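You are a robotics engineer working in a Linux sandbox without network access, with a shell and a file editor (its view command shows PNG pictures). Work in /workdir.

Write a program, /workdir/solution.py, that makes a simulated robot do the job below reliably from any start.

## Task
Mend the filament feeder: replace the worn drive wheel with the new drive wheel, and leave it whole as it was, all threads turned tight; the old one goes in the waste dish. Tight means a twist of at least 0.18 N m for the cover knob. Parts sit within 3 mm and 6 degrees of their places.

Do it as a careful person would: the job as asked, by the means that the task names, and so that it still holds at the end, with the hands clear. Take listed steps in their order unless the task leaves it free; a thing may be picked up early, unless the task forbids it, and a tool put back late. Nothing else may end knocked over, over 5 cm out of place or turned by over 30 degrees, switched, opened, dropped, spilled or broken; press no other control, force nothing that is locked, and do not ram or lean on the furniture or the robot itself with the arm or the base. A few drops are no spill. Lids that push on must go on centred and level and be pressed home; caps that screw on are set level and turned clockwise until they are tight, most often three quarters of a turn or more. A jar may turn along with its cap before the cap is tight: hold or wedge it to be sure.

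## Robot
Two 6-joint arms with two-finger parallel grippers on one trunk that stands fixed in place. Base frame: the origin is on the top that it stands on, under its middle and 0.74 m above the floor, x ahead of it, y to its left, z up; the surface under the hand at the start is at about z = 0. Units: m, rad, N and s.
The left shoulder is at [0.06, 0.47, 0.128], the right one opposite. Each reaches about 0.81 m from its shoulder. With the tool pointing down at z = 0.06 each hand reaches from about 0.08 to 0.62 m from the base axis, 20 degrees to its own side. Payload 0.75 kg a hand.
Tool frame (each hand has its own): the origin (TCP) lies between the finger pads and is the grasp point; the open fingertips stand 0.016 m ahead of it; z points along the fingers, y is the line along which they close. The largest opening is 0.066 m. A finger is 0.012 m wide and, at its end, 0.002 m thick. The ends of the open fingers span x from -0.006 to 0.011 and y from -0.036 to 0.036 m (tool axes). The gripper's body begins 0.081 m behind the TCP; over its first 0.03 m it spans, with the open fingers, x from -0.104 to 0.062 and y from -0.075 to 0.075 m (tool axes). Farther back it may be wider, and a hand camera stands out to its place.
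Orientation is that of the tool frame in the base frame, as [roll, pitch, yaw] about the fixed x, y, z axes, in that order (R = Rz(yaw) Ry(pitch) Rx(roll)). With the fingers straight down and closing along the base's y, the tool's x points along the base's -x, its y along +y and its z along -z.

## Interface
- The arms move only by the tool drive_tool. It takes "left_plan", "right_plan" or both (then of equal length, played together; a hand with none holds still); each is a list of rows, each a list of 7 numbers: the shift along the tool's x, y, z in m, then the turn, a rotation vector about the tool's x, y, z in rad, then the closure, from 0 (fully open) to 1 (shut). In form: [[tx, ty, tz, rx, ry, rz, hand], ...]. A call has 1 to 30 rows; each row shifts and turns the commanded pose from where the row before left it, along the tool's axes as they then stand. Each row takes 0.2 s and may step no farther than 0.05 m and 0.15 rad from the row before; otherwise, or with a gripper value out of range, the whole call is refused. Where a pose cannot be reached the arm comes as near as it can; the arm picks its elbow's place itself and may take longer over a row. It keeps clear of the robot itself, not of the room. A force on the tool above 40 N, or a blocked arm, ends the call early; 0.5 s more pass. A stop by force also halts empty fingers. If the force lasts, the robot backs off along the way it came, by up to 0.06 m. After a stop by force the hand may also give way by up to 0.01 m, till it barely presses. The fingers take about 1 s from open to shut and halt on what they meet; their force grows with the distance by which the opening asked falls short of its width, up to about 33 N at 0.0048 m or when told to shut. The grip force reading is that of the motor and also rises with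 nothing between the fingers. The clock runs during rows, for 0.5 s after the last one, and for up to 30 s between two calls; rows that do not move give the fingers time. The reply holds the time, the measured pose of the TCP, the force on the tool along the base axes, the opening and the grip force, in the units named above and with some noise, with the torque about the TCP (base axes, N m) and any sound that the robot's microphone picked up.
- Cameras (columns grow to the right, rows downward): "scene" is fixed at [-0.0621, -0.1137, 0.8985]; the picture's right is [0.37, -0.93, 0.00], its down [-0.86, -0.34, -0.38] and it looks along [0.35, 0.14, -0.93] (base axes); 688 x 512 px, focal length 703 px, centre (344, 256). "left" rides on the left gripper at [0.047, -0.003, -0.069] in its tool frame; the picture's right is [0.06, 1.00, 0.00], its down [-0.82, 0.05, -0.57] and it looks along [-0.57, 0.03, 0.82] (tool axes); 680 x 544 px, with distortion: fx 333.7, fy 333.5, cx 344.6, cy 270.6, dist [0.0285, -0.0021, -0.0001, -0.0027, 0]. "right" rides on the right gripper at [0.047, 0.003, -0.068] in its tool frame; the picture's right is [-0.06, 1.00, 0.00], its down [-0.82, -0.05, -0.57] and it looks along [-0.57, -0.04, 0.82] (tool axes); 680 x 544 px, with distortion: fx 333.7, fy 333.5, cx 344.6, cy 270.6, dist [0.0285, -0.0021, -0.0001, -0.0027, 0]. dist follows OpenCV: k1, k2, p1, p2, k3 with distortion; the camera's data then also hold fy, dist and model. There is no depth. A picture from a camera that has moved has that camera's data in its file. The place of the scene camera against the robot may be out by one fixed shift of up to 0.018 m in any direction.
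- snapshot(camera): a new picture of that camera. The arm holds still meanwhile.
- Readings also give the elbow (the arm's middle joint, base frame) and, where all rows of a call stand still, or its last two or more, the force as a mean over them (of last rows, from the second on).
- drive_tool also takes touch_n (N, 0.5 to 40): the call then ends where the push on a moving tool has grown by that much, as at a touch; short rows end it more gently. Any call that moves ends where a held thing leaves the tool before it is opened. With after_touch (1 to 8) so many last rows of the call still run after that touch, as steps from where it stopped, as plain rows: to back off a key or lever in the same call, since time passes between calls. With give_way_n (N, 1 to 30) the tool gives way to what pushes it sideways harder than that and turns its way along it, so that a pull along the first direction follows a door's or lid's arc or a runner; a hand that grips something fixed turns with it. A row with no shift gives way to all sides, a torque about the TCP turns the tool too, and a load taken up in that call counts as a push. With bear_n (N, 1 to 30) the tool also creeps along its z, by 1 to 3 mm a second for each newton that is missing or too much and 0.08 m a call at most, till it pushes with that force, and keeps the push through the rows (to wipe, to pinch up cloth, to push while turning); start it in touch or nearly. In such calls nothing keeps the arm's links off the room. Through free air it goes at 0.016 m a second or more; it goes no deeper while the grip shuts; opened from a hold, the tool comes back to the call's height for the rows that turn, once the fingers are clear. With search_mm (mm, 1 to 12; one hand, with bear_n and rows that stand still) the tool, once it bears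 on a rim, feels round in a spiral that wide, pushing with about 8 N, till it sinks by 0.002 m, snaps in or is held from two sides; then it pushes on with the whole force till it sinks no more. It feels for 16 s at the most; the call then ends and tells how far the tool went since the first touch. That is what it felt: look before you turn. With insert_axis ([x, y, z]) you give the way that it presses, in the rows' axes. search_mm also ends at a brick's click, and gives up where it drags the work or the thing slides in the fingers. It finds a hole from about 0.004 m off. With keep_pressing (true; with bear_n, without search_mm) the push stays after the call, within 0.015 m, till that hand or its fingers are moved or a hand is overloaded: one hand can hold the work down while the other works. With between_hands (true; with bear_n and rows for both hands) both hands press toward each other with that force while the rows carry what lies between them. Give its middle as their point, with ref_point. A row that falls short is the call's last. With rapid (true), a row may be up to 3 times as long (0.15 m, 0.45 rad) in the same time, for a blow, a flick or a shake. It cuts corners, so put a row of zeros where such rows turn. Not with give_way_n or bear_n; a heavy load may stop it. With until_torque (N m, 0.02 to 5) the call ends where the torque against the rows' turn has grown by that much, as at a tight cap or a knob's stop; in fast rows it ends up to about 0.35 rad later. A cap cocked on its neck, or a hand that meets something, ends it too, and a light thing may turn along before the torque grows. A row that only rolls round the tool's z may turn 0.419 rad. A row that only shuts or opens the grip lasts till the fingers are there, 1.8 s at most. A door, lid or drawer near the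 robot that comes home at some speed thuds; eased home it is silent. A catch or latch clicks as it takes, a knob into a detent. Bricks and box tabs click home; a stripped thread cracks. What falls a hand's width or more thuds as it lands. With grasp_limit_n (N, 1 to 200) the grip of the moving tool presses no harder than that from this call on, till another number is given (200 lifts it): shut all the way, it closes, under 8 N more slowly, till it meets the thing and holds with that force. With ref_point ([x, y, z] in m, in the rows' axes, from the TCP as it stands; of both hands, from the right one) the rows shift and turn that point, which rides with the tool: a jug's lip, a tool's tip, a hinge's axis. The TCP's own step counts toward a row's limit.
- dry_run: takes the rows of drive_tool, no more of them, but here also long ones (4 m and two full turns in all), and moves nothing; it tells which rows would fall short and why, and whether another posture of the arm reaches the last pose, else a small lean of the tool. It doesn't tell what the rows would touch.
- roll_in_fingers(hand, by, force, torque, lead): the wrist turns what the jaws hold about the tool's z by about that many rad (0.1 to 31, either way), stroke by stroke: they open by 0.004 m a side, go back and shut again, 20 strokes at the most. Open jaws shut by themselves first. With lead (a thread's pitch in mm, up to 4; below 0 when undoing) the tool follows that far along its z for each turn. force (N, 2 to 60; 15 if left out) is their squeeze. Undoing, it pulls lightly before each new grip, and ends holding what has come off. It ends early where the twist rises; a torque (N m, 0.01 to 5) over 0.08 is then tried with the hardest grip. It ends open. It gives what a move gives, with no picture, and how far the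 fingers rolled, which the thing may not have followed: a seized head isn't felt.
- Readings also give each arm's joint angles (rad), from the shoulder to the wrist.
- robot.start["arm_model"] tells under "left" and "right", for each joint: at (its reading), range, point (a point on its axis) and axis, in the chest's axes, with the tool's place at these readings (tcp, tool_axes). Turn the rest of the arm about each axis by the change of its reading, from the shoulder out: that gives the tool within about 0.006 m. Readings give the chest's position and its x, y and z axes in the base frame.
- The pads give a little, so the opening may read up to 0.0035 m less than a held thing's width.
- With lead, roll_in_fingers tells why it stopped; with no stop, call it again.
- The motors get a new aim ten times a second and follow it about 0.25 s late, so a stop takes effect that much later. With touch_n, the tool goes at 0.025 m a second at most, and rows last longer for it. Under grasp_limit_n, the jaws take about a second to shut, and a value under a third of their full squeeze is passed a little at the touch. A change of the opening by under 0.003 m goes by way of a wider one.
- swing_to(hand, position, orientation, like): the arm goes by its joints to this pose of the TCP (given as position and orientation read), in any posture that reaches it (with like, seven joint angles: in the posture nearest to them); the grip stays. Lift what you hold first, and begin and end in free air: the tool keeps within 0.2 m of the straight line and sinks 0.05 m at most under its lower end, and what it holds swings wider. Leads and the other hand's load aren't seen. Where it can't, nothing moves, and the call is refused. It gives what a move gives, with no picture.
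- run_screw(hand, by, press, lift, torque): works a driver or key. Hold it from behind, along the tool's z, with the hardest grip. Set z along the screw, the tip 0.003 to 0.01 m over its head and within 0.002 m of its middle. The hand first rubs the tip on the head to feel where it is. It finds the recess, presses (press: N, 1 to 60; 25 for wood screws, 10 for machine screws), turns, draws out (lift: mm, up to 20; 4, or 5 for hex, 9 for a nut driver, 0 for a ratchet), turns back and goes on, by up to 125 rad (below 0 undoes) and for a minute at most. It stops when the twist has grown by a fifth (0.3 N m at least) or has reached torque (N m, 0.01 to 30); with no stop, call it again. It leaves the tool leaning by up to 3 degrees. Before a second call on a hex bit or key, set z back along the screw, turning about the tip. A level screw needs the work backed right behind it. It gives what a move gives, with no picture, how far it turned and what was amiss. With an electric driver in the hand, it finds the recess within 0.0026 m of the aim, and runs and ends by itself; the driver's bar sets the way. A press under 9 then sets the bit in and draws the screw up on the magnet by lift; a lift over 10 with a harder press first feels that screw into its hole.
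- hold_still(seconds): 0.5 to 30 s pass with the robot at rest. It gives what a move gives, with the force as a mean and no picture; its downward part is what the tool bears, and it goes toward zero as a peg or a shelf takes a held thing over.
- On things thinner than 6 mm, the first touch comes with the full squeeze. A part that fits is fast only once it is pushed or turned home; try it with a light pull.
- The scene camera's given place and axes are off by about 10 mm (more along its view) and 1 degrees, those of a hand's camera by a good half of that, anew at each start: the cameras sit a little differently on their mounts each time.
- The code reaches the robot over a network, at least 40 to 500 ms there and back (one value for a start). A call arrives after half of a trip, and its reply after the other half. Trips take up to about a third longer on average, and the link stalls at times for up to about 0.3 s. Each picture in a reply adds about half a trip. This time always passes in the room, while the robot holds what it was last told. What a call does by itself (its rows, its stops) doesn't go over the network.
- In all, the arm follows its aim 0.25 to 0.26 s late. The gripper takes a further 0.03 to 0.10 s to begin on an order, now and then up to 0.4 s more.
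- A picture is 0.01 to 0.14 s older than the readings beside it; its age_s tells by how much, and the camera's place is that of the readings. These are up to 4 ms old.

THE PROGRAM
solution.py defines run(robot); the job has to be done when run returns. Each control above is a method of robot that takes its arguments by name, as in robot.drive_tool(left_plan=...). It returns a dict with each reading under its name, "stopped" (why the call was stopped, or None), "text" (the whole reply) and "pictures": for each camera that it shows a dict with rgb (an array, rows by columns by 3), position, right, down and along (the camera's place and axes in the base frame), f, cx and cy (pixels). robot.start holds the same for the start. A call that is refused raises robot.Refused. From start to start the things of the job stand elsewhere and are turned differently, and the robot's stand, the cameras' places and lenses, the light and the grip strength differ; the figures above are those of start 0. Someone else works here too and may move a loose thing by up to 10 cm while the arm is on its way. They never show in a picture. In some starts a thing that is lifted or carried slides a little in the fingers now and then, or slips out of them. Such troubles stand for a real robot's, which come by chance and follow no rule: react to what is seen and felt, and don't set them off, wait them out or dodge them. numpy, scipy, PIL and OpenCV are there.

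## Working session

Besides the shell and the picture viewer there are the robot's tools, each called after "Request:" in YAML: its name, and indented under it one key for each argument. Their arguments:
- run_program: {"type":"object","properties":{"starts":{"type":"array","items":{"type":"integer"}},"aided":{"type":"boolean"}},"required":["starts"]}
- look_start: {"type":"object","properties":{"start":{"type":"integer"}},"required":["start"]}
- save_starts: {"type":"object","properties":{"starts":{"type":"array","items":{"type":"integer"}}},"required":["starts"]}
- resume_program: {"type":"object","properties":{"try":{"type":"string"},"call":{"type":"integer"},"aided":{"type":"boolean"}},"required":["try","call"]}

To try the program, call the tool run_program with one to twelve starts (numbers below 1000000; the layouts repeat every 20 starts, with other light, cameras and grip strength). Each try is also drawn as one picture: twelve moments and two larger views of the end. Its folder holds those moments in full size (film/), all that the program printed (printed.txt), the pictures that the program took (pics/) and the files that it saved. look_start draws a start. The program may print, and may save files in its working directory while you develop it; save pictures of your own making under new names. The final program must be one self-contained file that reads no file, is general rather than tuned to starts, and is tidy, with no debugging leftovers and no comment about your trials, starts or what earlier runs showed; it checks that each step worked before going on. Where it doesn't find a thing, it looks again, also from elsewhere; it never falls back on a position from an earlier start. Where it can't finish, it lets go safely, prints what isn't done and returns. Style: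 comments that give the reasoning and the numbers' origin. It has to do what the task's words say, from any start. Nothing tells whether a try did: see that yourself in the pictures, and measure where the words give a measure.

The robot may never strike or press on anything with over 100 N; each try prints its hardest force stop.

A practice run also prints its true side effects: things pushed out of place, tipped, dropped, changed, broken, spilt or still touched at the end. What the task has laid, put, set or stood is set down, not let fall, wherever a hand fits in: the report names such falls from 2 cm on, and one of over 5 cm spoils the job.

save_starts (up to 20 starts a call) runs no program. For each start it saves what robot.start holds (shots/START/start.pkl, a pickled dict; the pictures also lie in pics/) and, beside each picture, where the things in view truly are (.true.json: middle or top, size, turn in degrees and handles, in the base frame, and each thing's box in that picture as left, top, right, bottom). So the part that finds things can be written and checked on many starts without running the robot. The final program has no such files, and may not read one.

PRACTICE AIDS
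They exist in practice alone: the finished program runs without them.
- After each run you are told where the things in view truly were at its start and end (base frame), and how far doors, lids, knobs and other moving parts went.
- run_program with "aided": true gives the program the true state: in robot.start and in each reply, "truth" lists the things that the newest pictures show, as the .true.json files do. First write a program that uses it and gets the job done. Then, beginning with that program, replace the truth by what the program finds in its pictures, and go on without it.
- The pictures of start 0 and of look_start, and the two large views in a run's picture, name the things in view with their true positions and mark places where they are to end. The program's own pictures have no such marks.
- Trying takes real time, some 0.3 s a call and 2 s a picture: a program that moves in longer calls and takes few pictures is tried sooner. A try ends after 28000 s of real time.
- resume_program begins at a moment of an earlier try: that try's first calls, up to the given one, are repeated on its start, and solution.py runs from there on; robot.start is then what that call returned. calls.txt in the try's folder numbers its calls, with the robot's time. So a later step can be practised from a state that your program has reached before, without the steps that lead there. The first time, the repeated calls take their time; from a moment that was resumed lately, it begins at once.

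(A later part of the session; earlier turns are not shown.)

Request:
run_program:
  starts: [103,107,108,111,113,118]
  aided: true

```text
start 103: the program ran to its end; ended at 661 s after 396 calls; force stops 0; side effects: none; picture: runs/020_start103/film.png
truly, at the start (base frame, m): filament feeder middle [0.167, -0.008, 0.05], turned 99.0 degrees; new drive wheel middle [0.274, 0.238, 0.008], turned -49.0 degrees; feeder cover middle [0.168, -0.008, 0.082], turned 99.0 degrees; cover knob middle [0.188, -0.005, 0.092], turned 99.0 degrees; waste top [0.155, -0.229, 0.004], turned 75.0 degrees; waste dish middle [0.155, -0.229, 0.011], turned 75.0 degrees; spares dish middle [0.145, 0.211, 0.007], turned 107.0 degrees
truly, at the end (base frame, m): filament feeder middle [0.175, -0.011, 0.05], turned 93.0 degrees; new drive wheel middle [0.175, -0.011, 0.068], turned 21.0 degrees; feeder cover middle [0.175, -0.011, 0.082], turned 93.0 degrees; cover knob middle [0.195, -0.01, 0.092], turned -95.0 degrees; worn drive wheel middle [0.159, -0.224, 0.012], turned 77.0 degrees; waste top [0.156, -0.227, 0.004], turned 75.0 degrees; waste dish middle [0.156, -0.227, 0.011], turned 75.0 degrees; spares dish middle [0.145, 0.211, 0.007], turned 107.0 degrees
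 -0.19  0.4  -0.09 -0.38 -0.43]
[341]   feeder False 0.75 [ 1.56 -0.87  0.12 -0.08  0.08 -1.18]
[341]   seated knob 0.98 [-0.44 -0.55  2.74] [-0.05 -0.7 ] 19.8
[342]   centred [-0.8   0.19  0.82 -0.16 -0.26  0.37]
[347]   feeder False 0.78 [ 0.16 -0.4  -0.08 -0.07  0.05 -0.61]
[347]   seated knob 0.96 [-0.46 -0.73  2.27] [-0.17 -0.61] 20.6
[347]   centred [ 0.66 -0.3   1.87 -0.18 -0.02 -0.15]
[352]   feeder False 0.81 [ 0.01 -0.39  0.08 -0.09  0.03  0.16]
[352]   seated knob 0.95 [-0.59 -0.87  1.86] [-0.07 -0.55] 20.8
[352]   centred [-0.09 -0.39  2.4  -0.16  0.03 -0.29]
[357]   feeder False 0.80 [-0.02 -0.18 -0.26 -0.11  0.   -0.16]
[357]   seated knob 0.97 [-0.56 -0.8   1.34] [ 0.05 -0.64] 21.3
[358]   centred [ 0.62 -0.22  0.68 -0.02  0.23 -0.15]
[363]   feeder False 0.76 [ 0.2  -0.5   0.14 -0.09  0.03 -0.1 ]
[363]   seated knob 0.99 [-0.64 -0.78  0.65] [-0.   -0.66] 22.2
[364]   centred [ 0.37 -0.71  0.23  0.01  0.28  0.02]
[369]   feeder False 0.77 [ 0.03 -0.02 -0.09 -0.11  0.03 -0.12]
[369]   seated knob 1.00 [-0.63 -0.77  0.18] [-0.04 -0.82] 22.9
[369]   centred [ 0.59  0.69  2.    0.62  0.47 -0.79]
[371]    > stopped in row 3 (right hand): the torque grew by the amount asked; the commanded pose is now the measured one
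[373]   feeder False 0.76 [-0.02  0.01  0.07 -0.1   0.04  0.24]
[373]   seated knob 1.00 [-0.6  -0.68  0.07] [-0.19 -0.77] 14.4
[373]   centred [ 0.06 -0.16  1.84  0.47  0.46  0.25]
[375]   pressed [0.2, 1.4, 20.2] -0.24 0.0258
[376]   final False 14.9 0.23 [0.1, 0.3, 18.3]
[380]   feeder False 0.84 [ 0.2  -0.15 -0.05 -0.06  0.04 -0.18]
[380]   seated knob 1.00 [-0.63 -0.9   0.31] [ 0.04 -0.64] 3.2
[380]   turned 11.1
[382]   centred [-0.41  0.46  0.56  0.32  0.25  0.25]
[384]   pressed [-1.7, -0.7, 15.8] -0.02 0.0256
[385]    > stopped in row 6 (right hand): the torque grew by the amount asked; the commanded pose is now the measured one
[385]   final True 5.0 -0.06 [0.4, 4.7, 3.8]
[388]   feeder False 0.83 [ 0.68  0.63  0.05 -0.06  0.02  0.73]
[388]   seated knob 0.99 [-0.6  -1.03  0.49] [-0.04 -0.49] -1.3
[388]   turned 4.6
[388]   centred [ 0.3  -0.92  1.22  0.67 -0.13 -0.64]
[390]   pressed [-0.1, 1.2, 20.7] -0.07 0.0256
[391]    > stopped in row 4 (right hand): the torque grew by the amount asked; the commanded pose is now the measured one
[391]   final True 2.1 -0.21 [1.7, 7.0, 5.4]
[394]   feeder False 0.83 [-0.25 -0.23 -0.01 -0.1   0.04  0.  ]
[394]   seated knob 0.99 [-0.58 -0.96  0.42] [-0.   -0.62] -1.3
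[394]   turned -0.0

start 107: the program ran to its end; ended at 623 s after 432 calls; force stops 0; side effects: none; picture: runs/020_start107/film.png
truly, at the start (base frame, m): filament feeder middle [0.214, -0.014, 0.05], turned 118.0 degrees; new drive wheel middle [0.226, 0.235, 0.008], turned -170.0 degrees; feeder cover middle [0.215, -0.014, 0.082], turned 118.0 degrees; cover knob middle [0.232, -0.005, 0.092], turned 118.0 degrees; worn drive wheel middle [0.214, -0.014, 0.068], turned 118.0 degrees; waste top [0.227, -0.291, 0.004], turned 96.0 degrees; spares dish middle [0.303, 0.139, 0.007], turned 83.0 degrees; waste dish middle [0.227, -0.291, 0.011], turned 96.0 degrees
truly, at the end (base frame, m): filament feeder middle [0.217, -0.017, 0.05], turned 119.0 degrees; new drive wheel middle [0.217, -0.017, 0.068], turned 98.0 degrees; feeder cover middle [0.217, -0.017, 0.082], turned 119.0 degrees; cover knob middle [0.235, -0.007, 0.092], turned -102.0 degrees; worn drive wheel middle [0.227, -0.284, 0.012], turned 93.0 degrees; waste top [0.228, -0.29, 0.004], turned 96.0 degrees; waste dish middle [0.228, -0.29, 0.011], turned 96.0 degrees; green wiping cloth middle [0.344, -0.782, 0.023], its own corners [[0.383, -0.887, 0.002], [0.379, -0.799, 0.001], [0.279, -0.703, 0.001], [0.371, -0.828, 0.024]], 18% lying open; spares dish middle [0.303, 0.139, 0.007], turned 83.0 degrees; cloth tray middle [0.062, -0.775, 0.013], turned 90.0 degrees
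0.14  0.24  0.07  0.02 -0.05  0.  ]
[372]   seated knob 0.97 [ 0.31 -0.67  3.32] [ 0.21 -0.33] 21.4
[373]   centred [ 0.35  0.58  0.56 -0.    0.26 -0.11]
[378]   feeder False 0.84 [ 0.46 -0.39 -0.19  0.01 -0.05 -0.28]
[378]   seated knob 0.97 [ 0.29 -0.69  2.83] [ 0.23 -0.31] 22.2
[378]   centred [-0.5   0.27  1.14 -0.26  0.19 -0.23]
[383]   feeder False 0.81 [-0.3   0.24 -0.02  0.02 -0.06 -0.05]
[383]   seated knob 0.96 [ 0.33 -0.68  2.28] [ 0.34 -0.21] 22.5
[383]   centred [-0.11 -0.23  1.01 -0.24  0.24 -0.52]
[388]   feeder False 0.81 [ 0.21 -0.08 -0.19 -0.01 -0.06 -0.12]
[388]   seated knob 0.95 [ 0.33 -0.68  1.81] [ 0.17 -0.28] 22.7
[388]   centred [-0.44 -0.83  1.07 -0.39  0.29 -0.61]
[393]   feeder False 0.86 [-0.37 -0.88  0.46 -0.01 -0.07 -0.9 ]
[393]   seated knob 0.96 [ 0.26 -0.67  1.27] [ 0.24 -0.36] 23.7
[393]   centred [-0.62  0.72  1.54 -0.34  0.21 -0.86]
[398]   feeder False 0.85 [-0.03 -0.07 -0.32 -0.02 -0.1   0.16]
[398]   seated knob 0.97 [ 0.28 -0.68  0.83] [ 0.25 -0.29] 23.6
[398]   centred [ 0.28  0.92  1.4  -0.26  0.12 -0.92]
[403]   feeder False 0.87 [-0.01  0.03  0.01  0.01 -0.07 -0.03]
[403]   seated knob 0.98 [ 0.27 -0.66  0.28] [ 0.19 -0.37] 24.1
[403]   centred [-0.22  0.71  1.95 -0.39  0.22 -1.57]
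[405]    > stopped in row 3 (right hand): the torque grew by the amount asked; the commanded pose is now the measured one
[407]   feeder False 0.82 [ 0.22  0.12 -0.04  0.01 -0.1  -0.11]
[407]   seated knob 0.94 [ 0.35 -0.55  0.2 ] [ 0.04 -0.28] 18.1
[407]   centred [-0.32  0.83  1.96 -0.3   0.19 -1.16]
[409]   pressed [-0.9, -0.9, 19.4] -0.07 0.0259
[410]   final False 15.5 0.28 [-2.4, -7.4, 10.4]
[413]   feeder False 0.84 [ 0.39 -0.15 -0.08 -0.11 -0.05  0.05]
[413]   seated knob 0.97 [ 0.28 -0.26  0.16] [ 0.15 -0.06] 6.9
[413]   turned 11.2
[415]   centred [ 0.08 -0.1  -1.22 -0.17 -0.02 -0.05]
[417]   pressed [0.9, 1.2, 17.7] 0.02 0.0259
[418]   final False 16.2 0.23 [-0.8, -3.5, 14.4]
[422]   feeder False 0.86 [-0.26 -0.1   0.12 -0.01 -0.05 -0.14]
[422]   seated knob 0.90 [ 0.39 -0.68  0.19] [ 0.07 -0.18] 5.4
[422]   turned 1.5
[423]   centred [ 0.39  0.33  1.13  0.07 -0.01  0.62]
[425]   pressed [0.6, 1.6, 19.6] 0.04 0.0256
[426]    > stopped in row 5 (right hand): the torque grew by the amount asked; the commanded pose is now the measured one
[426]   final True 3.5 -0.02 [1.9, 3.0, 3.1]
[430]   feeder False 0.83 [ 0.4   0.09 -0.14 -0.01 -0.07  0.13]
[430]   seated knob 0.96 [ 0.29 -0.36  0.18] [-0.01 -0.12] 2.4
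[430]   turned 3.0

start 108: the program ran to its end; ended at 753 s after 564 calls; force stops 0; side effects: none; picture: runs/020_start108/film.png
truly, at the start (base frame, m): filament feeder middle [0.145, 0.0, 0.05], turned -54.0 degrees; new drive wheel middle [0.079, -0.213, 0.008], turned -143.0 degrees; feeder cover middle [0.144, 0.0, 0.082], turned -54.0 degrees; cover knob middle [0.128, -0.012, 0.092], turned -54.0 degrees; worn drive wheel middle [0.145, 0.0, 0.068], turned -54.0 degrees; waste top [0.141, 0.213, 0.004], turned -89.0 degrees; waste dish middle [0.141, 0.213, 0.011], turned -89.0 degrees; spares dish middle [0.212, -0.3, 0.007], turned -83.0 degrees
truly, at the end (base frame, m): filament feeder middle [0.131, 0.003, 0.05], turned -64.0 degrees; new drive wheel middle [0.131, 0.003, 0.068], turned 161.0 degrees; feeder cover middle [0.13, 0.003, 0.082], turned -64.0 degrees; cover knob middle [0.113, -0.006, 0.092], turned 57.0 degrees; worn drive wheel middle [0.144, 0.21, 0.012], turned -99.0 degrees; waste top [0.141, 0.212, 0.004], turned -89.0 degrees; spares dish middle [0.212, -0.3, 0.007], turned -83.0 degrees; waste dish middle [0.141, 0.212, 0.011], turned -89.0 degrees
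 [-0.4  -0.02  0.09 -0.02  0.01 -0.3 ]
[499]   seated knob 0.97 [ 0.   -0.32  2.02] [-0.06 -0.23] 0.4
[499]   centred [ 0.11 -0.13  0.56  0.15  0.23 -1.11]
[504]   feeder False 0.92 [-0.35  0.29  0.03 -0.01  0.01 -0.52]
[504]   seated knob 0.98 [-0.11 -0.44  1.73] [ 0.03 -0.35] -0.3
[504]   centred [-0.06 -0.3   1.12  0.2   0.22 -0.04]
[509]   feeder False 0.91 [-0.29 -0.03 -0.16 -0.01  0.01 -0.1 ]
[509]   seated knob 1.00 [-0.04 -0.38  1.4 ] [ 0.   -0.32] 0.3
[510]   centred [ 0.63 -0.31 -0.19  0.03  0.12 -0.09]
[515]   feeder False 0.93 [-0.32  0.14 -0.04 -0.05 -0.01 -0.58]
[515]   seated knob 1.00 [ 0.03 -0.4   1.08] [-0.15 -0.29] 2.3
[515]   centred [-0.14  0.68  0.28 -0.2   0.03 -1.52]
[520]   feeder False 0.94 [-1.11  0.42  0.19 -0.05  0.01 -1.29]
[520]   seated knob 0.99 [ 0.01 -0.37  0.86] [-0.01 -0.28] 3.5
[520]   centred [ 0.86 -0.42  1.91 -0.35  0.16 -1.08]
[525]   feeder False 0.90 [-0.95  0.39 -0.06 -0.04  0.01 -1.01]
[525]   seated knob 1.00 [ 0.02 -0.49  0.51] [ 0.05 -0.42] 4.9
[528]   centred [-0.85  0.41 -0.69 -0.13  0.32  0.36]
[533]   feeder False 0.89 [-0.63 -0.04  0.15 -0.06  0.04 -0.5 ]
[533]   seated knob 0.99 [ 0.03 -0.47  0.27] [-0.05 -0.2 ] 4.9
[533]   centred [-0.6   0.79 -1.28 -0.09  0.21  0.53]
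[535]    > stopped in row 7 (left hand): the torque grew by the amount asked; the commanded pose is now the measured one
[538]   feeder False 0.91 [-0.84  0.18 -0.26 -0.05 -0.01 -0.98]
[538]   seated knob 0.99 [-0.02 -0.42  0.13] [-0.06 -0.37] 8.8
[538]   centred [-0.7   0.12 -1.39 -0.09  0.29  1.69]
[540]   pressed [-0.7, -3.0, 19.8] 0.08 0.0253
[541]   final False -15.8 0.33 [-1.3, 5.6, 16.2]
[544]   feeder False 0.93 [ 0.12  0.3   0.1  -0.01  0.07  0.02]
[544]   seated knob 0.99 [-0.01 -0.42  0.12] [-0.01 -0.27] 28.9
[544]   turned 15.9
[544]   centred [-0.83 -0.29 -1.57 -0.63  0.77  0.92]
[546]   pressed [-1.5, 5.4, 18.2] 0.42 0.0255
[547]   final False -17.3 0.27 [-1.7, 2.3, 20.0]
[551]   feeder False 0.94 [-0.13 -0.57 -0.17 -0.05  0.02 -0.2 ]
[551]   seated knob 0.97 [-0.04 -0.41  0.15] [ 0.1  -0.36] 21.1
[551]   turned 7.8
[554]   centred [ 0.2   0.34  0.06 -0.21  0.01 -0.13]
[556]   pressed [0.6, 0.7, 17.3] 0.03 0.0251
[557]    > stopped in row 4 (left hand): the torque grew by the amount asked; the commanded pose is now the measured one
[557]   final True -2.1 -0.13 [-0.2, -1.5, 1.0]
[560]   feeder False 0.89 [-0.14 -0.2   0.01 -0.07  0.02  0.16]
[560]   seated knob 1.00 [-0.07 -0.49  0.29] [ 0.1  -0.31] 20.9
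[560]   turned 0.2

start 111: the program ran to its end; ended at 668 s after 443 calls; force stops 0; side effects: none; picture: runs/020_start111/film.png
truly, at the start (base frame, m): filament feeder middle [0.326, 0.031, 0.05], turned -50.0 degrees; new drive wheel middle [0.29, -0.163, 0.008], turned 20.0 degrees; feeder cover middle [0.325, 0.03, 0.082], turned -50.0 degrees; cover knob middle [0.31, 0.017, 0.092], turned -50.0 degrees; worn drive wheel middle [0.326, 0.031, 0.068], turned -50.0 degrees; waste top [0.13, 0.172, 0.004], turned -78.0 degrees; waste dish middle [0.13, 0.172, 0.011], turned -78.0 degrees; spares dish middle [0.174, -0.294, 0.007], turned -112.0 degrees
truly, at the end (base frame, m): filament feeder middle [0.321, 0.027, 0.05], turned -52.0 degrees; new drive wheel middle [0.321, 0.027, 0.068], turned -5.0 degrees; feeder cover middle [0.32, 0.026, 0.082], turned -51.0 degrees; cover knob middle [0.305, 0.015, 0.092], turned 96.0 degrees; worn drive wheel middle [0.134, 0.168, 0.012], turned 103.0 degrees; waste top [0.13, 0.171, 0.004], turned -78.0 degrees; spares dish middle [0.174, -0.294, 0.007], turned -112.0 degrees; cloth tray middle [0.388, 0.675, 0.013], turned -90.0 degrees; waste dish middle [0.13, 0.171, 0.011], turned -78.0 degrees
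   4.9 ] [-0.46  0.06] 25.9
[375]   centred [ 0.19 -1.36 -0.16 -0.19 -0.34 -0.02]
[380]   feeder False 0.84 [-0.25 -0.29  0.02 -0.07  0.03  0.1 ]
[380]   seated knob 0.99 [-0.72 -0.38  4.28] [-0.32  0.1 ] 25.6
[381]   centred [-0.13 -1.15 -1.15 -0.02 -0.31  0.08]
[386]   feeder False 0.85 [ 0.05 -0.1   0.07 -0.09  0.03  0.09]
[386]   seated knob 1.00 [-0.82 -0.48  3.93] [-0.5   0.12] 25.2
[386]   centred [-0.04  0.34 -1.57  0.22 -0.36  0.68]
[391]   feeder False 0.84 [-0.03 -0.13 -0.04 -0.05 -0.   -0.03]
[391]   seated knob 1.00 [-0.78 -0.44  3.29] [-0.42  0.02] 24.8
[391]   centred [-0.5  -0.12 -2.09  0.48 -0.15  0.75]
[396]   feeder False 0.84 [ 0.05  0.08  0.03 -0.03 -0.    0.05]
[396]   seated knob 1.00 [-0.76 -0.52  2.87] [-0.51  0.04] 24.0
[398]   centred [-0.16  0.06 -2.    0.28  0.16  0.22]
[403]   feeder False 0.83 [-1.16 -0.59 -0.04 -0.05 -0.08 -0.11]
[403]   seated knob 0.99 [-0.65 -0.03  2.19] [-0.43  0.04] 22.7
[404]   centred [ 0.24  0.54 -1.18  0.17  0.02  0.53]
[409]   feeder False 0.82 [-0.16  0.31  0.24 -0.04 -0.08 -0.91]
[409]   seated knob 1.00 [-0.61 -0.05  1.75] [-0.34  0.07] 22.4
[409]   centred [-0.77 -0.07 -2.19  0.45  0.14  0.82]
[414]   feeder False 0.80 [ 0.25 -0.   -0.16 -0.04 -0.1  -0.33]
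[414]   seated knob 1.00 [-0.67 -0.08  1.26] [-0.38  0.04] 21.4
[414]   centred [-0.7   0.38 -1.33  0.58  0.12  2.01]
[419]   feeder False 0.82 [-0.02 -0.07  0.26 -0.04 -0.07  0.1 ]
[419]   seated knob 1.00 [-0.64 -0.06  0.74] [-0.36  0.02] 19.6
[420]   centred [ 0.51 -0.79 -0.88  0.24 -0.11  0.33]
[422]    > stopped in row 29 (left hand): the torque grew by the amount asked; the commanded pose is now the measured one
[425]   feeder False 0.78 [ 0.15 -0.01 -0.56 -0.03 -0.05  0.06]
[425]   seated knob 1.00 [-0.73 -0.25  0.5 ] [-0.4   0.11] 25.8
[426]   centred [-0.78 -0.72  0.93  0.06 -0.26  0.33]
[428]   pressed [2.6, -5.7, 19.1] 0.05 0.0254
[429]   final True -15.4 0.36 [-5.0, 8.8, 13.4]
[433]   feeder False 0.76 [ 0.25 -0.51  0.2  -0.03  0.02  0.1 ]
[433]   seated knob 0.99 [-1.02 -0.11  0.35] [-0.41  0.02] 10.5
[433]   turned 15.4
[435]   centred [ 0.71 -0.32 -1.03  0.1   0.03  0.43]
[437]   pressed [0.7, -3.5, 13.2] 0.07 0.0251
[438]    > stopped in row 4 (left hand): the torque grew by the amount asked; the commanded pose is now the measured one
[438]   final True -2.1 -0.11 [-2.7, 5.6, -0.4]
[441]   feeder False 0.80 [-0.35 -1.14 -0.08 -0.01  0.01  0.89]
[441]   seated knob 0.99 [-1.03 -0.12  0.39] [-0.42  0.04] 10.2
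[441]   turned 0.3

start 113: the program ran to its end; ended at 660 s after 497 calls; force stops 0; side effects: none; picture: runs/020_start113/film.png
truly, at the start (base frame, m): filament feeder middle [0.36, -0.088, 0.05], turned 72.0 degrees; new drive wheel middle [0.128, 0.223, 0.008], turned 152.0 degrees; feeder cover middle [0.361, -0.088, 0.082], turned 72.0 degrees; cover knob middle [0.379, -0.094, 0.092], turned 72.0 degrees; worn drive wheel middle [0.36, -0.088, 0.068], turned 72.0 degrees; waste top [0.247, -0.253, 0.004], turned 68.0 degrees; spares dish middle [0.276, 0.187, 0.007], turned 73.0 degrees; waste dish middle [0.247, -0.253, 0.011], turned 68.0 degrees
truly, at the end (base frame, m): filament feeder middle [0.403, -0.097, 0.05], turned 117.0 degrees; new drive wheel middle [0.404, -0.097, 0.068], turned 61.0 degrees; feeder cover middle [0.404, -0.096, 0.082], turned 116.0 degrees; cover knob middle [0.422, -0.088, 0.092], turned -167.0 degrees; worn drive wheel middle [0.244, -0.244, 0.012], turned 88.0 degrees; waste top [0.248, -0.251, 0.004], turned 68.0 degrees; waste dish middle [0.248, -0.251, 0.011], turned 68.0 degrees; spares dish middle [0.276, 0.187, 0.007], turned 73.0 degrees
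13]
[432]    > stopped in row 2 (right hand): the held thing left the tool; the commanded pose is now the measured one
[432] TROUBLE the fingers missed the knob
[437]   feeder True 0.89 [ 4.84  3.35  0.2  -1.77 -0.45  0.33]
[437] STEP knob on the feeder
[441]   feeder True 0.90 [-3.57 -4.2  -0.91  1.07  0.25  0.03]
[441]   seated knob 0.99 [ 0.16 -0.08  2.68] [0.04 0.29] -0.6
[443]   feeder True 0.86 [-0.36 -0.09  0.17 -0.42 -0.17  0.25]
[443]   seated knob 0.99 [-0.09  0.18  2.54] [-0.01  0.37] -1.0
[445]   feeder False 0.85 [ 0.27  0.04  0.25 -0.03 -0.04 -0.01]
[445]   seated knob 0.99 [-0.09  0.2   2.54] [0.11 0.36] -1.0
[447]   feeder False 0.81 [-0.2  -0.   -0.22 -0.03 -0.02 -0.03]
[447]   seated knob 0.99 [-0.07  0.15  2.52] [-0.04  0.38] 35.0
[448]   centred [ 0.32  0.27  1.53  0.01 -0.37  0.01]
[453]   feeder False 0.87 [-0.2  -0.27  0.07  0.09 -0.09  0.  ]
[453]   seated knob 0.96 [-0.06 -0.08  2.05] [-0.06  0.38] -1.1
[454]   centred [-0.25 -0.73  0.64 -0.27 -0.06  0.35]
[459]   feeder False 0.87 [-1.18 -3.28 -0.16  0.17 -0.09 -3.53]
[459]   seated knob 1.00 [ 0.03 -0.25  1.48] [-0.05  0.36] 1.0
[462]   centred [ 0.25 -0.24  1.36  0.05 -0.32 -0.12]
[467]   feeder False 0.84 [-1.25 -1.96  0.19  0.13 -0.16 -1.46]
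[467]   seated knob 1.00 [-0.05 -0.23  0.95] [-0.08  0.47] 1.9
[468]   centred [ 0.11 -0.59 -1.61 -0.37  0.28  0.08]
[473]   feeder False 0.82 [-1.6  -3.14 -0.13  0.2  -0.11 -4.65]
[473]   seated knob 0.99 [-0.27 -0.05  0.62] [-0.06  0.39] 8.1
[474]   centred [ 1.03  0.61 -0.34 -0.02 -0.2   0.25]
[476]    > stopped in row 27 (right hand): the torque grew by the amount asked; the commanded pose is now the measured one
[479]   feeder False 0.76 [-2.53 -2.71  0.05 -0.05 -0.18 -2.56]
[479]   seated knob 0.99 [-0.16 -0.23 -0.33] [-0.05  0.47] 28.7
[481]   centred [-0.44 -0.49  2.06  0.18 -0.18  0.02]
[483]   pressed [10.4, 10.9, 11.8] 0.07 0.0257
[484]   final True 15.6 0.41 [7.0, 6.3, 10.0]
[488]   feeder False 0.80 [ 0.28 -1.21 -0.31  0.18 -0.16 -1.32]
[488]   seated knob 0.97 [-0.23 -0.23  0.13] [-0.18  0.31] 13.8
[488]   turned 14.9
[489]   centred [ 0.59 -0.01 -2.39 -0.15  0.41  0.14]
[491]   pressed [6.1, 6.7, 14.9] -0.01 0.0254
[492]    > stopped in row 4 (right hand): the torque grew by the amount asked; the commanded pose is now the measured one
[492]   final True 3.1 -0.01 [1.2, 0.9, -0.4]
[495]   feeder False 0.82 [ 0.05  0.44  0.2   0.24 -0.11  0.01]
[495]   seated knob 0.98 [-0.22 -0.29  0.18] [-0.1   0.35] 11.9
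[495]   turned 1.9

start 118: the program ran to its end; ended at 565 s after 430 calls; force stops 0; side effects: none; picture: runs/020_start118/film.png
truly, at the start (base frame, m): filament feeder middle [0.308, -0.013, 0.05], turned 108.0 degrees; new drive wheel middle [0.28, 0.18, 0.014], turned 58.0 degrees; feeder cover middle [0.309, -0.012, 0.082], turned 108.0 degrees; cover knob middle [0.328, -0.007, 0.092], turned 108.0 degrees; worn drive wheel middle [0.308, -0.013, 0.068], turned 108.0 degrees; waste top [0.261, -0.168, 0.004], turned 88.0 degrees; waste dish middle [0.261, -0.168, 0.011], turned 88.0 degrees; spares dish middle [0.298, 0.14, 0.007], turned 102.0 degrees
truly, at the end (base frame, m): filament feeder middle [0.314, -0.016, 0.05], turned 105.0 degrees; new drive wheel middle [0.314, -0.015, 0.068], turned -25.0 degrees; feeder cover middle [0.315, -0.015, 0.082], turned 105.0 degrees; cover knob middle [0.333, -0.01, 0.092], turned -132.0 degrees; worn drive wheel middle [0.262, -0.162, 0.012], turned 93.0 degrees; waste top [0.263, -0.165, 0.004], turned 88.0 degrees; waste dish middle [0.263, -0.165, 0.011], turned 88.0 degrees; spares dish middle [0.298, 0.14, 0.007], turned 102.0 degrees
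 centred [-0.43 -0.34 -0.66  0.05  0.3   0.19]
[363]   feeder False 0.81 [-0.11  0.23  0.04  0.11  0.07 -0.  ]
[363]   seated knob 0.99 [-0.59  0.06  3.53] [-0.6   0.17] 10.1
[366]   centred [0.37 0.49 1.37 0.37 0.22 0.01]
[371]   feeder False 0.76 [ 1.94 -0.47 -0.03  0.04  0.05  2.12]
[371]   seated knob 0.96 [-0.58  0.12  3.04] [-0.45  0.09] 7.8
[374]   centred [ 0.3  -0.2   2.7   0.17  0.18  0.14]
[379]   feeder False 0.77 [-0.01  0.2   0.1   0.1   0.07 -0.11]
[379]   seated knob 0.97 [-0.56  0.16  2.54] [-0.55  0.09] 8.2
[379]   centred [ 0.49 -0.92  2.39  0.17  0.18 -0.18]
[384]   feeder False 0.75 [ 0.16  0.17 -0.05  0.05  0.04  0.17]
[384]   seated knob 0.97 [-0.5   0.22  1.89] [-0.57  0.07] 8.6
[386]   centred [-0.41  0.03  0.1  -0.12  0.31  0.56]
[391]   feeder False 0.81 [ 0.63 -0.47 -0.01  0.06  0.08  0.72]
[391]   seated knob 0.95 [-0.34  0.24  1.5 ] [-0.33  0.06] 5.9
[392]   centred [0.64 0.23 2.   0.33 0.17 0.48]
[397]   feeder False 0.79 [-0.03  0.18  0.22  0.17  0.16 -0.17]
[397]   seated knob 0.96 [-0.25  0.35  0.92] [-0.57  0.07] 5.8
[398]   centred [-0.29 -0.64  1.16  0.01  0.17  0.36]
[403]   feeder False 0.81 [-0.2   0.49  0.    0.15  0.12  0.06]
[403]   seated knob 0.98 [-0.29  0.3   0.5 ] [-0.58  0.19] 5.5
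[405]   centred [ 0.54  0.88 -0.83  0.09  0.25  0.14]
[410]   feeder False 0.56 [-0.09  0.74 -0.17  0.01  0.09 -2.71]
[410]   feeder False 0.79 [-0.94  0.44  0.05  0.06  0.17 -4.  ]
[410]   seated knob 0.98 [-0.35  0.27  0.05] [-0.57  0.04] 6.5
[411]   centred [0.78 0.39 2.08 0.37 0.16 0.19]
[413]    > stopped in row 3 (right hand): the torque grew by the amount asked; the commanded pose is now the measured one
[415]   feeder False 0.78 [ 0.08  0.24 -0.06  0.18  0.14 -0.15]
[415]   seated knob 0.99 [-0.22  0.35 -0.14] [-0.73  0.18] 2.5
[415]   centred [-0.62 -0.23  2.13  0.45  0.17  0.17]
[417]   pressed [5.7, 7.6, 12.8] -0.02 0.0258
[418]   final True 15.3 0.34 [-1.9, -4.3, 3.3]
[422]   feeder False 0.79 [-0.47 -0.08 -0.09  0.02  0.12  0.02]
[422]   seated knob 1.00 [-0.29  0.29  0.03] [-0.57 -0.1 ] 23.9
[422]   turned 14.5
[422]   centred [-0.63 -0.93  0.45  0.93 -0.19 -1.77]
[424]   pressed [4.4, 7.7, 13.5] 0.03 0.0257
[425]    > stopped in row 4 (right hand): the torque grew by the amount asked; the commanded pose is now the measured one
[425]   final True 3.2 -0.03 [0.1, -0.3, 0.0]
[428]   feeder False 0.74 [ 0.   -0.05  0.05  0.02  0.16  0.02]
[428]   seated knob 0.97 [-0.4   0.2   0.13] [-0.43  0.04] 21.1
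[428]   turned 2.8
```

```bash
cd /workdir; for s in 103 107 108 111 113 118; do echo "=== $s"; grep -n "TROUBLE\|STEP\|left the tool\|  > " runs/020_start$s/printed.txt | grep -v "torque grew" | cut -c1-170; done
```

```text
=== 103
5:[9] STEP knob on the feeder
71:[104] STEP knob in the hand
76:[120] STEP cover on the feeder
94:[138] STEP cover in the hand
99:[153] STEP worn wheel on the feeder
117:[171] STEP worn wheel in the hand
123:[188] STEP new wheel on the table
130:[203] STEP new wheel in the hand
155:[231] STEP cover on the table
162:[246] STEP cover in the hand
180:[270] STEP knob on the table
187:[284] STEP knob in the hand
=== 107
5:[8] STEP knob on the feeder
70:[112] STEP knob in the hand
75:[129] STEP cover on the feeder
93:[147] STEP cover in the hand
98:[165] STEP worn wheel on the feeder
116:[185] STEP worn wheel in the hand
122:[205] STEP new wheel on the table
129:[220] STEP new wheel in the hand
147:[242] TROUBLE the new wheel is not on its seat
149:[247] STEP cover on the table
156:[263] STEP cover in the hand
157:[264]    > stopped in row 7 (right hand): the held thing left the tool; the commanded pose is now the measured one
158:[264] TROUBLE the right arm stopped: stopped in row 7 (right hand): the held thing left the tool; the commanded pose is now the measured one
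159:[266] STEP cover on the table
166:[283] STEP cover in the hand
182:[302]    > the right tool went since the first touch: [0.0004, -0.0034, -0.0204]
183:[302]    > stopped in row 6 (right hand): it sank and bears again, or is held from two sides; the commanded pose is now the measured one
189:[307] STEP knob on the table
196:[321] STEP knob in the hand
=== 108
5:[8] STEP knob on the feeder
101:[176] STEP knob in the hand
106:[193] STEP cover on the feeder
125:[214] STEP cover in the hand
130:[232] STEP worn wheel on the feeder
148:[253] STEP worn wheel in the hand
154:[272] STEP new wheel on the table
161:[287] STEP new wheel in the hand
179:[313] STEP cover on the table
186:[327] STEP cover in the hand
204:[355] STEP knob on the table
211:[372] STEP knob in the hand
218:[380] TROUBLE the feeder is not where it was
221:[384] STEP knob in the hand
225:[389] TROUBLE the feeder is not where it was
228:[393] STEP knob in the hand
232:[398] TROUBLE the feeder is not where it was
235:[402] STEP knob in the hand
=== 111
5:[9] STEP knob on the feeder
70:[120] STEP knob in the hand
75:[136] STEP cover on the feeder
93:[154] STEP cover in the hand
98:[170] STEP worn wheel on the feeder
116:[188] STEP worn wheel in the hand
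122:[207] STEP new wheel on the table
129:[222] STEP new wheel in the hand
134:[237] STEP new wheel on the table
141:[253] STEP new wheel in the hand
168:[282] STEP cover on the table
175:[296] STEP cover in the hand
193:[322] STEP knob on the table
200:[336] STEP knob in the hand
=== 113
5:[8] STEP knob on the feeder
59:[106]    > stopped in row 9 (right hand): the held thing left the tool; the commanded pose is now the measured one
80:[127] STEP knob in the hand
85:[143] STEP cover on the feeder
104:[161] STEP cover in the hand
109:[177] STEP worn wheel on the feeder
123:[194]    > stopped in row 6 (right hand): the held thing left the tool; the commanded pose is now the measured one
124:[194] TROUBLE the right arm stopped: stopped in row 6 (right hand): the held thing left the tool; the commanded pose is now the measured one
127:[201] STEP worn wheel on the feeder
145:[218] STEP worn wheel in the hand
151:[236] STEP new wheel on the table
158:[251] STEP new wheel in the hand
163:[264] STEP new wheel on the table
170:[279] STEP new wheel in the hand
189:[298]    > the right tool went since the first touch: [0.0015, 0.0013, -0.0009]
190:[298]    > stopped in row 6 (right hand): it sank and bears again, or is held from two sides; the commanded pose is now the measured one
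196:[303] STEP cover on the table
203:[317] STEP cover in the hand
222:[344] STEP knob on the table
229:[358] STEP knob in the hand
254:[380]    > the right tool went since the first touch: [-0.0026, -0.0004, -0.0074]
255:[380]    > stopped in row 6 (right hand): it sank and bears again, or is held from two sides; the commanded pose is now the measured one
280:[432]    > stopped in row 2 (right hand): the held thing left the tool; the commanded pose is now the measured one
281:[432] TROUBLE the fingers missed the knob
283:[437] STEP knob on the feeder
=== 118
5:[8] STEP knob on the feeder
70:[112] STEP knob in the hand
75:[128] STEP cover on the feeder
93:[146] STEP cover in the hand
98:[162] STEP worn wheel on the feeder
116:[180] STEP worn wheel in the hand
122:[198] STEP new wheel on the table
125:[206] TROUBLE the new wheel is not where it was
126:[208] STEP new wheel on the table
135:[226] STEP new wheel in the hand
163:[256] STEP cover on the table
170:[272] STEP cover in the hand
188:[295] STEP knob on the table
195:[309] STEP knob in the hand
220:[331]    > the right tool went since the first touch: [0.0007, -0.0039, -0.007]
221:[331]    > stopped in row 6 (right hand): it sank and bears again, or is held from two sides; the commanded pose is now the measured one
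```

```bash
cd /workdir && grep -v "seated knob" runs/020_start113/printed.txt | cut -c1-150 | sed -n '1,75p'; echo ...; sed -n '/STEP knob in the hand/,$p' runs/020_start113/printed.txt | cut -c1-150 | tail -150 | head -100
```

```text
[2] mount True [-0.    0.    0.01  0.    0.   -0.  ]
[5] mount False [0. 0. 0. 0. 0. 0.]
[8]   feeder True 0.95 [  4.52 -15.67   2.75   1.56  -0.36   2.94]
[8] scene shift [ 0.   -0.02 -0.  ]
[8] STEP knob on the feeder
[13]   feeder True 0.94 [ 4.27 -4.84  0.67 -0.07  0.5  -0.23]
[15]   feeder True 0.95 [-0.01  0.05 -0.09  0.11 -0.11  0.1 ]
[17]   feeder False 0.94 [ 0.13 -0.07  0.07 -0.   -0.03 -0.05]
[19]   feeder False 0.95 [-0.02 -0.23 -0.14 -0.04 -0.01  0.01]
[20]   centred [-0.29 -0.14 -0.24 -0.11  0.27 -0.05]
[25]   feeder False 0.16 [ 0.08 -0.17  0.04  0.   -0.    0.06]
[25]   feeder False 0.98 [ 4.53 -6.47  0.16 -0.04  0.02 17.98]
[26]   centred [ 0.8  -0.5  -1.59  0.13  0.06 -0.37]
[31]   feeder False 0.80 [ 2.29  2.58 -0.24 -0.01 -0.03  3.33]
[32]   centred [ 0.74  0.3   1.92 -0.08 -0.13 -0.03]
[37]   feeder False 0.18 [-0.07  2.11 -0.12  0.    0.   -1.22]
[37]   feeder False 0.74 [10.69 -2.89  0.35 -0.08  0.12 11.22]
[38]   centred [-0.44  0.12  0.02 -0.14 -0.27 -0.4 ]
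[43]   feeder False 0.79 [ 1.58 -0.46 -0.31  0.    0.06  1.58]
[44]   centred [-0.13 -0.26 -0.48 -0.2   0.26 -0.4 ]
[49]   feeder False 0.79 [ 0.94  0.59  0.05  0.04 -0.02  1.63]
[52]   centred [ 0.76 -0.54 -1.4   0.07 -0.14 -0.1 ]
[57]   feeder False 0.18 [-2.83 -1.1  -0.9   0.   -0.01 -0.25]
[57]   feeder False 0.67 [ 9.26 -1.5   0.24  0.02  0.08  8.8 ]
[59]   centred [-0.62  0.11 -0.16 -0.38 -0.23  0.11]
[64]   feeder False 0.32 [ 5.37 -1.45 -0.04  0.01 -0.01  3.  ]
[64]   feeder False 0.83 [ 6.26 -0.08 -0.18 -0.02 -0.07  6.21]
[65]   centred [-0.5  -0.72  0.54 -0.09 -0.4  -0.1 ]
[70]   feeder False 0.88 [ 0.66  0.06  0.14 -0.09 -0.03  1.01]
[71]   centred [ 0.69 -0.31  2.42  0.    0.1  -1.02]
[76]   feeder False 0.25 [ 6.1   0.9   0.87 -0.01 -0.04  3.41]
[76]   feeder False 0.78 [ 7.66  3.52  0.26 -0.06 -0.03  8.03]
[78]   centred [-0.35 -0.4  -0.48 -0.02  0.16 -0.18]
[83]   feeder False 0.90 [ 0.97 -0.1  -0.3  -0.03 -0.1  -0.25]
[85]   centred [-0.34 -0.39 -2.28 -0.45  0.29  0.08]
[90]   feeder False 0.81 [ 0.02 -0.02  0.   -0.04 -0.02  0.72]
[93]   centred [-0.84 -1.11 -1.82 -0.31  0.23  0.34]
[98]   feeder False 0.77 [ 1.99  2.37  0.26  0.07 -0.12 -0.53]
[99]   centred [ 0.92 -0.55  1.    0.52 -0.25 -0.11]
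[104]   feeder False 0.90 [ 1.13  0.92 -0.23 -0.08 -0.1   0.27]
[104]   centred [-0.09 -0.45  0.6   0.31 -0.11  1.72]
[106]    > stopped in row 9 (right hand): the held thing left the tool; the commanded pose is now the measured one
[109]   feeder False 0.24 [ 0.07  5.78  0.84 -0.02  0.01  3.09]
[109]   feeder False 0.76 [  8.27   9.49   0.63  -0.04  -0.03 -10.87]
[112]   centred [-0.37 -0.38 -1.53 -0.46  0.15 -0.16]
[117]   feeder False 0.75 [ 3.88 -1.97 -0.52 -0.03 -0.09  1.35]
[119]   centred [-0.04 -0.36  0.91  0.33 -0.11 -0.44]
[121]   width 0.0257
[121]   offset [-2.5   0.97  5.92] [-0.  0.] 15.3
[122]   pulled [ 0.9  -0.1   2.4  -7.98  3.29  1.86] 0.0257 [-16.5, -16.8, -4.7]
[123]   in hand knob 0.94 [-0.01  3.35  0.15  0.86 -0.38 -5.64]
[123]   feeder False 0.76 [-0.27 -0.13 -0.13  0.02 -0.1   0.16]
[124]   pulled [ 0.9   0.8   7.1  -3.38  1.29  1.94] 0.0257 [-0.5, 0.0, -5.1]
[125]   in hand knob 0.92 [ 0.    0.02  0.01 -0.1   0.05 -0.12]
[125]   feeder False 0.77 [-0.26  0.19  0.22  0.01 -0.06 -0.02]
[125]   offset [ 0.22 -2.   12.75] [ 0.96 -0.11] 21.1
[126]   pulled [ 1.    1.   22.6   4.53 -6.3  -6.79] 0.0257 [3.0, 2.3, -4.8]
[127]   in hand knob 0.93 [-0.03 -0.03  0.01  0.13 -0.06  0.  ]
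[127]   feeder False 0.76 [ 0.47  0.07  0.16  0.03 -0.07 -0.  ]
[127]   offset [ 0.53 -2.17 28.09] [0.98 0.5 ] 20.6
[127] STEP knob in the hand
[128]   spot [ 0.37 -0.22  0.  ] room 0.040483867571527984 bare 1.0
[132]   in hand knob 0.99 [ 0.01 -0.    0.17  0.04  0.11 -0.  ]
[139]   set down True [ 0.37 -0.22 -0.  ]
[143]   sight knob 0.98 [ 0.34 -0.38 -0.16 -0.05 -0.4  -0.  ]
[143] STEP cover on the feeder
[148]   feeder True 0.45 [-5.92 -1.87 -0.47 -0.6   1.13 -0.01]
[148]   feeder True 0.81 [-5.79 -1.76 -0.32  0.72 -0.76 -0.16]
[150]   feeder True 0.80 [-0.19  0.32  0.16 -0.28 -0.58 -0.06]
[152]   feeder False 0.79 [-0.02  0.23 -0.45 -0.02 -0.   -0.04]
[153]   grasp miss [-0.22 -0.21  2.3  -0.11 -0.25  0.09]
[155]   width 0.0515
[155]   offset [-0.   -1.51  0.01] [-0. -0.] 0.0
[156]   pulled [ 2.    0.    3.5   1.27 -5.15  0.09] 0.0515 [1.5, 2.2, -7.1]
[157]   in hand cover 0.95 [ 0.1   3.26 -0.95  1.41 -0.12 -0.06]
...
[283]   in hand new wheel 0.94 [-0.04  3.67  0.31 -0.15 -0.45  0.12]
[283]   feeder True 0.88 [ 0.01  0.3   0.11  0.01  0.1  -0.01]
[283]   offset [ 3.45  2.32 45.66] [-0.12  0.26] -102.3
[285]   in hand new wheel 0.94 [-0.08  0.01  0.05 -0.04 -0.26  0.15]
[285]   feeder True 0.87 [-0.06 -0.26  0.05  0.01 -0.04  0.13]
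[285]   offset [ 0.79 -0.68 36.47] [-0.19  0.58] -101.9
[287]   in hand new wheel 0.89 [-0.   -0.01 -0.04  0.05 -0.12  0.11]
[287]   feeder False 0.85 [-0.17  0.05 -0.09  0.02 -0.   -0.03]
[287]   offset [ 0.38  0.3  25.4 ] [0.04 0.02] -102.2
[289]   in hand new wheel 0.91 [-0.17  0.    0.18  0.03 -0.26  0.06]
[289]   feeder False 0.84 [-0.16  0.08 -0.29  0.01  0.06 -0.03]
[289]   offset [ 0.49 -0.87 22.92] [ 0.07 -0.07] -102.3
[291]   in hand new wheel 0.89 [ 0.03 -0.   -0.22  0.03 -0.25  0.07]
[291]   feeder False 0.83 [ 0.08 -0.14  0.28 -0.02  0.02  0.04]
[291]   offset [-0.31 -0.49 23.05] [0.21 0.01] -102.4
[297]   in hand new wheel 0.94 [ 0.02  0.04  0.14 -0.32  0.37  0.18]
[297]   feeder False 0.82 [-0.03  0.21  0.04  0.03  0.04  0.  ]
[297]   offset [-0.14  0.91 12.89] [-0.34 -0.86] -102.9
[298]    > the right tool went since the first touch: [0.0015, 0.0013, -0.0009]
[298]    > stopped in row 6 (right hand): it sank and bears again, or is held from two sides; the commanded pose is now the measured one
[299]   in hand new wheel 0.93 [ 0.99  0.21 -1.45 -1.04 -2.06 -0.01]
[299]   feeder False 0.77 [ 0.42 -0.02  0.18  0.03  0.02  0.17]
[299]   offset [0.53 0.09 2.51] [-0.93  2.46] -104.5
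[303]   feeder False 0.86 [ 0.22 -0.1  -0.27 -0.03  0.04  0.05]
[303]   seated new wheel 0.99 [ 0.33 -0.07  0.75] [-0.59 -0.01] -0.2
[303] STEP cover on the table
[306]   sight cover 0.99 [-1.18 -0.1  -0.69 -0.23  0.12 -0.11]
[310]   sight cover 0.93 [-0.85  0.34 -0.04 -0.37 -0.2  -0.18]
[312]   sight cover 0.92 [ 0.14 -0.02 -0.08 -0.28 -0.35  0.02]
[314]   sight cover 0.97 [ 0.03 -0.2   0.22 -0.36 -0.33 -0.04]
[315]   grasp miss [ 0.01  0.15 -0.46 -0.14  0.25 -0.25]
[317]   width 0.0515
[317] STEP cover in the hand
[321]   in hand cover 0.95 [-0.18  3.53  0.16  0.44 -0.22 -0.45]
[321]   feeder False 0.53 [-2.62 -1.89  0.5  -0.06 -0.04  0.21]
[321]   feeder False 0.91 [-6.32 -4.36 -0.59 -0.03  0.06  0.01]
[321]   offset [-1.67 -4.6  50.82] [ 0.04 -0.02] 0.3
[323]   in hand cover 0.94 [ 0.01 -0.01 -0.   -0.02  0.01  0.  ]
[323]   feeder False 0.91 [-0.14  0.57 -0.4   0.01  0.1  -0.19]
[323]   offset [ 0.22 -0.59 42.7 ] [-0.17  0.25] 0.4
[325]   in hand cover 0.94 [-0.    0.   -0.    0.04  0.01 -0.01]
[325]   feeder False 0.89 [-0.28 -0.35  0.98 -0.06  0.05  0.55]
[325]   offset [-0.73 -0.31 29.74] [-0.26  0.07] -0.4
[327]   in hand cover 0.94 [-0.    0.    0.   -0.04 -0.01  0.  ]
[327]   feeder False 0.92 [-0.21 -0.15 -0.47 -0.03  0.09 -0.06]
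[327]   offset [-0.75 -0.06 30.03] [-0.21 -0.26] -0.5
[340]   in hand cover 0.92 [ 0.02 -0.02 -0.02 -0.04  0.1  -0.  ]
[340]   feeder False 0.87 [ 0.11  0.12  1.26  0.01  0.07 -0.02]
[340]   offset [-0.31 -0.22 -0.28] [-0.85 -0.67] -1.2
[344]   feeder False 0.83 [ 0.11  0.08 -0.29  0.03  0.17 -0.71]
[344]   seated cover 0.90 [ 0.42  0.13 -0.47] [-0.24  0.05] -0.3
[344] STEP knob on the table
[347]   sight knob 0.99 [-5.42  0.96 -0.28 -0.12 -0.03 35.92]
[351]   sight knob 1.00 [ 3.8  -0.26 -0.76 -0.12  0.43 -0.03]
[353]   sight knob 0.99 [ 0.25 -0.01  0.27 -0.28  0.4  -0.02]
[355]   sight knob 0.98 [ 0.13  0.13 -0.01 -0.29  0.57 -0.07]
[356]   grasp miss [-1.08 -0.96 -2.11 -0.22  0.49  0.12]
[358]   width 0.0254
[358] STEP knob in the hand
[362]   in hand knob 0.97 [-0.3   3.54  0.11  0.44  0.92  1.03]
[362]   feeder True 0.88 [-1.8   1.48  0.25  1.99  1.57 -0.1 ]
[362]   offset [ 1.66  3.95 42.66] [3.6  0.58] 173.0
[364]   in hand knob 0.98 [-0.01 -0.04  0.01  0.16 -0.01  0.08]
[364]   feeder True 0.81 [-0.05 -1.04 -0.53 -0.87 -0.29  0.32]
[364]   offset [-1.46  0.46 34.15] [-0.97  0.72] 172.5
[366]   in hand knob 0.99 [ 0.01  0.01 -0.02 -0.03  0.02  0.01]
[366]   feeder False 0.79 [-0.38 -0.02  0.01 -0.03  0.01  0.04]
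[366]   offset [-0.28 -0.23 21.91] [ 0.19 -0.07] 172.9
[368]   in hand knob 0.98 [-0.01 -0.02 -0.    0.06 -0.09  0.05]
[368]   feeder False 0.76 [ 0.31  0.08  0.08 -0.04 -0.06 -0.09]
[368]   offset [ 1.07 -1.59 19.83] [ 0.12 -0.13] 172.9
[370]   in hand knob 0.97 [ 0.01  0.01 -0.02  0.   -0.02  0.03]
[370]   feeder False 0.76 [-0.22 -0.23 -0.29 -0.07 -0.06 -0.05]
[370]   offset [ 0.93 -1.27 19.27] [ 0.04 -0.38] 172.9
[372]   in hand knob 0.99 [-0.02 -0.03  0.03  0.14 -0.01  0.03]
[372]   feeder False 0.76 [ 0.44 -0.24  0.23 -0.13  0.   -0.15]
[372]   offset [ 0.57  1.68 15.72] [-0.03 -0.37] 172.9
[374]   in hand knob 1.00 [ 0.    0.02  0.01 -0.09  0.04 -0.01]
[374]   feeder False 0.76 [-0.43 -0.11  0.11 -0.08 -0.03  0.19]
[374]   offset [-1.12 -1.14 19.55] [-0.15  0.33] 172.7
[379]   in hand knob 0.99 [-0.02 -0.01  0.01  0.04 -0.05  0.05]
[379]   feeder False 0.72 [ 0.46 -0.26 -0.22 -0.05 -0.06 -0.28]
[379]   offset [-0.21 -2.2  12.85] [-0.82  0.75] 172.9
[380]    > the right tool went since the first touch: [-0.0026, -0.0004, -0.0074]
[380]    > stopped in row 6 (right hand): it sank and bears again, or is held from two sides; the commanded pose is now the measured one
[381]   in hand knob 0.98 [ 0.12  0.34 -0.42 -2.16  2.18  2.67]
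[381]   feeder False 0.76 [-0.12 -0.09  0.28 -0.07 -0.08 -0.04]
[381]   offset [ 0.75 -0.02  5.7 ] [1.18 0.36] 170.4
[387]   feeder False 0.77 [-0.97 -0.27 -0.13  0.01 -0.02  1.02]
[387]   seated knob 1.00 [ 0.99 -0.02  5.22] [1.02 0.25] 22.3
[389]   centred [ 0.82 -0.09  1.57 -0.17  0.12  0.39]
[394]   feeder False 0.71 [-2.8  -0.05 -0.03 -0.09 -0.09  1.75]
[394]   seated knob 0.97 [ 0.69 -0.17  4.81] [1.08 0.04] 19.6
[396]   centred [-0.48 -0.27 -1.99  0.1  -0.05 -0.17]
[401]   feeder False 0.72 [-1.28  0.36  0.25 -0.04 -0.1   0.75]
[401]   seated knob 0.98 [-0.06 -0.23  4.05] [1.17 0.  ] 16.9
[402]   centred [-0.18  0.49 -0.08  0.03 -0.33  0.35]
[407]   feeder False 0.69 [-0.7   0.22 -0.06 -0.01 -0.03 -0.31]
[407]   seated knob 0.97 [-0.19 -0.36  3.55] [1.21 0.06] 15.3
[407]   centred [-0.3   0.85  2.28 -0.06 -0.35  1.73]
```

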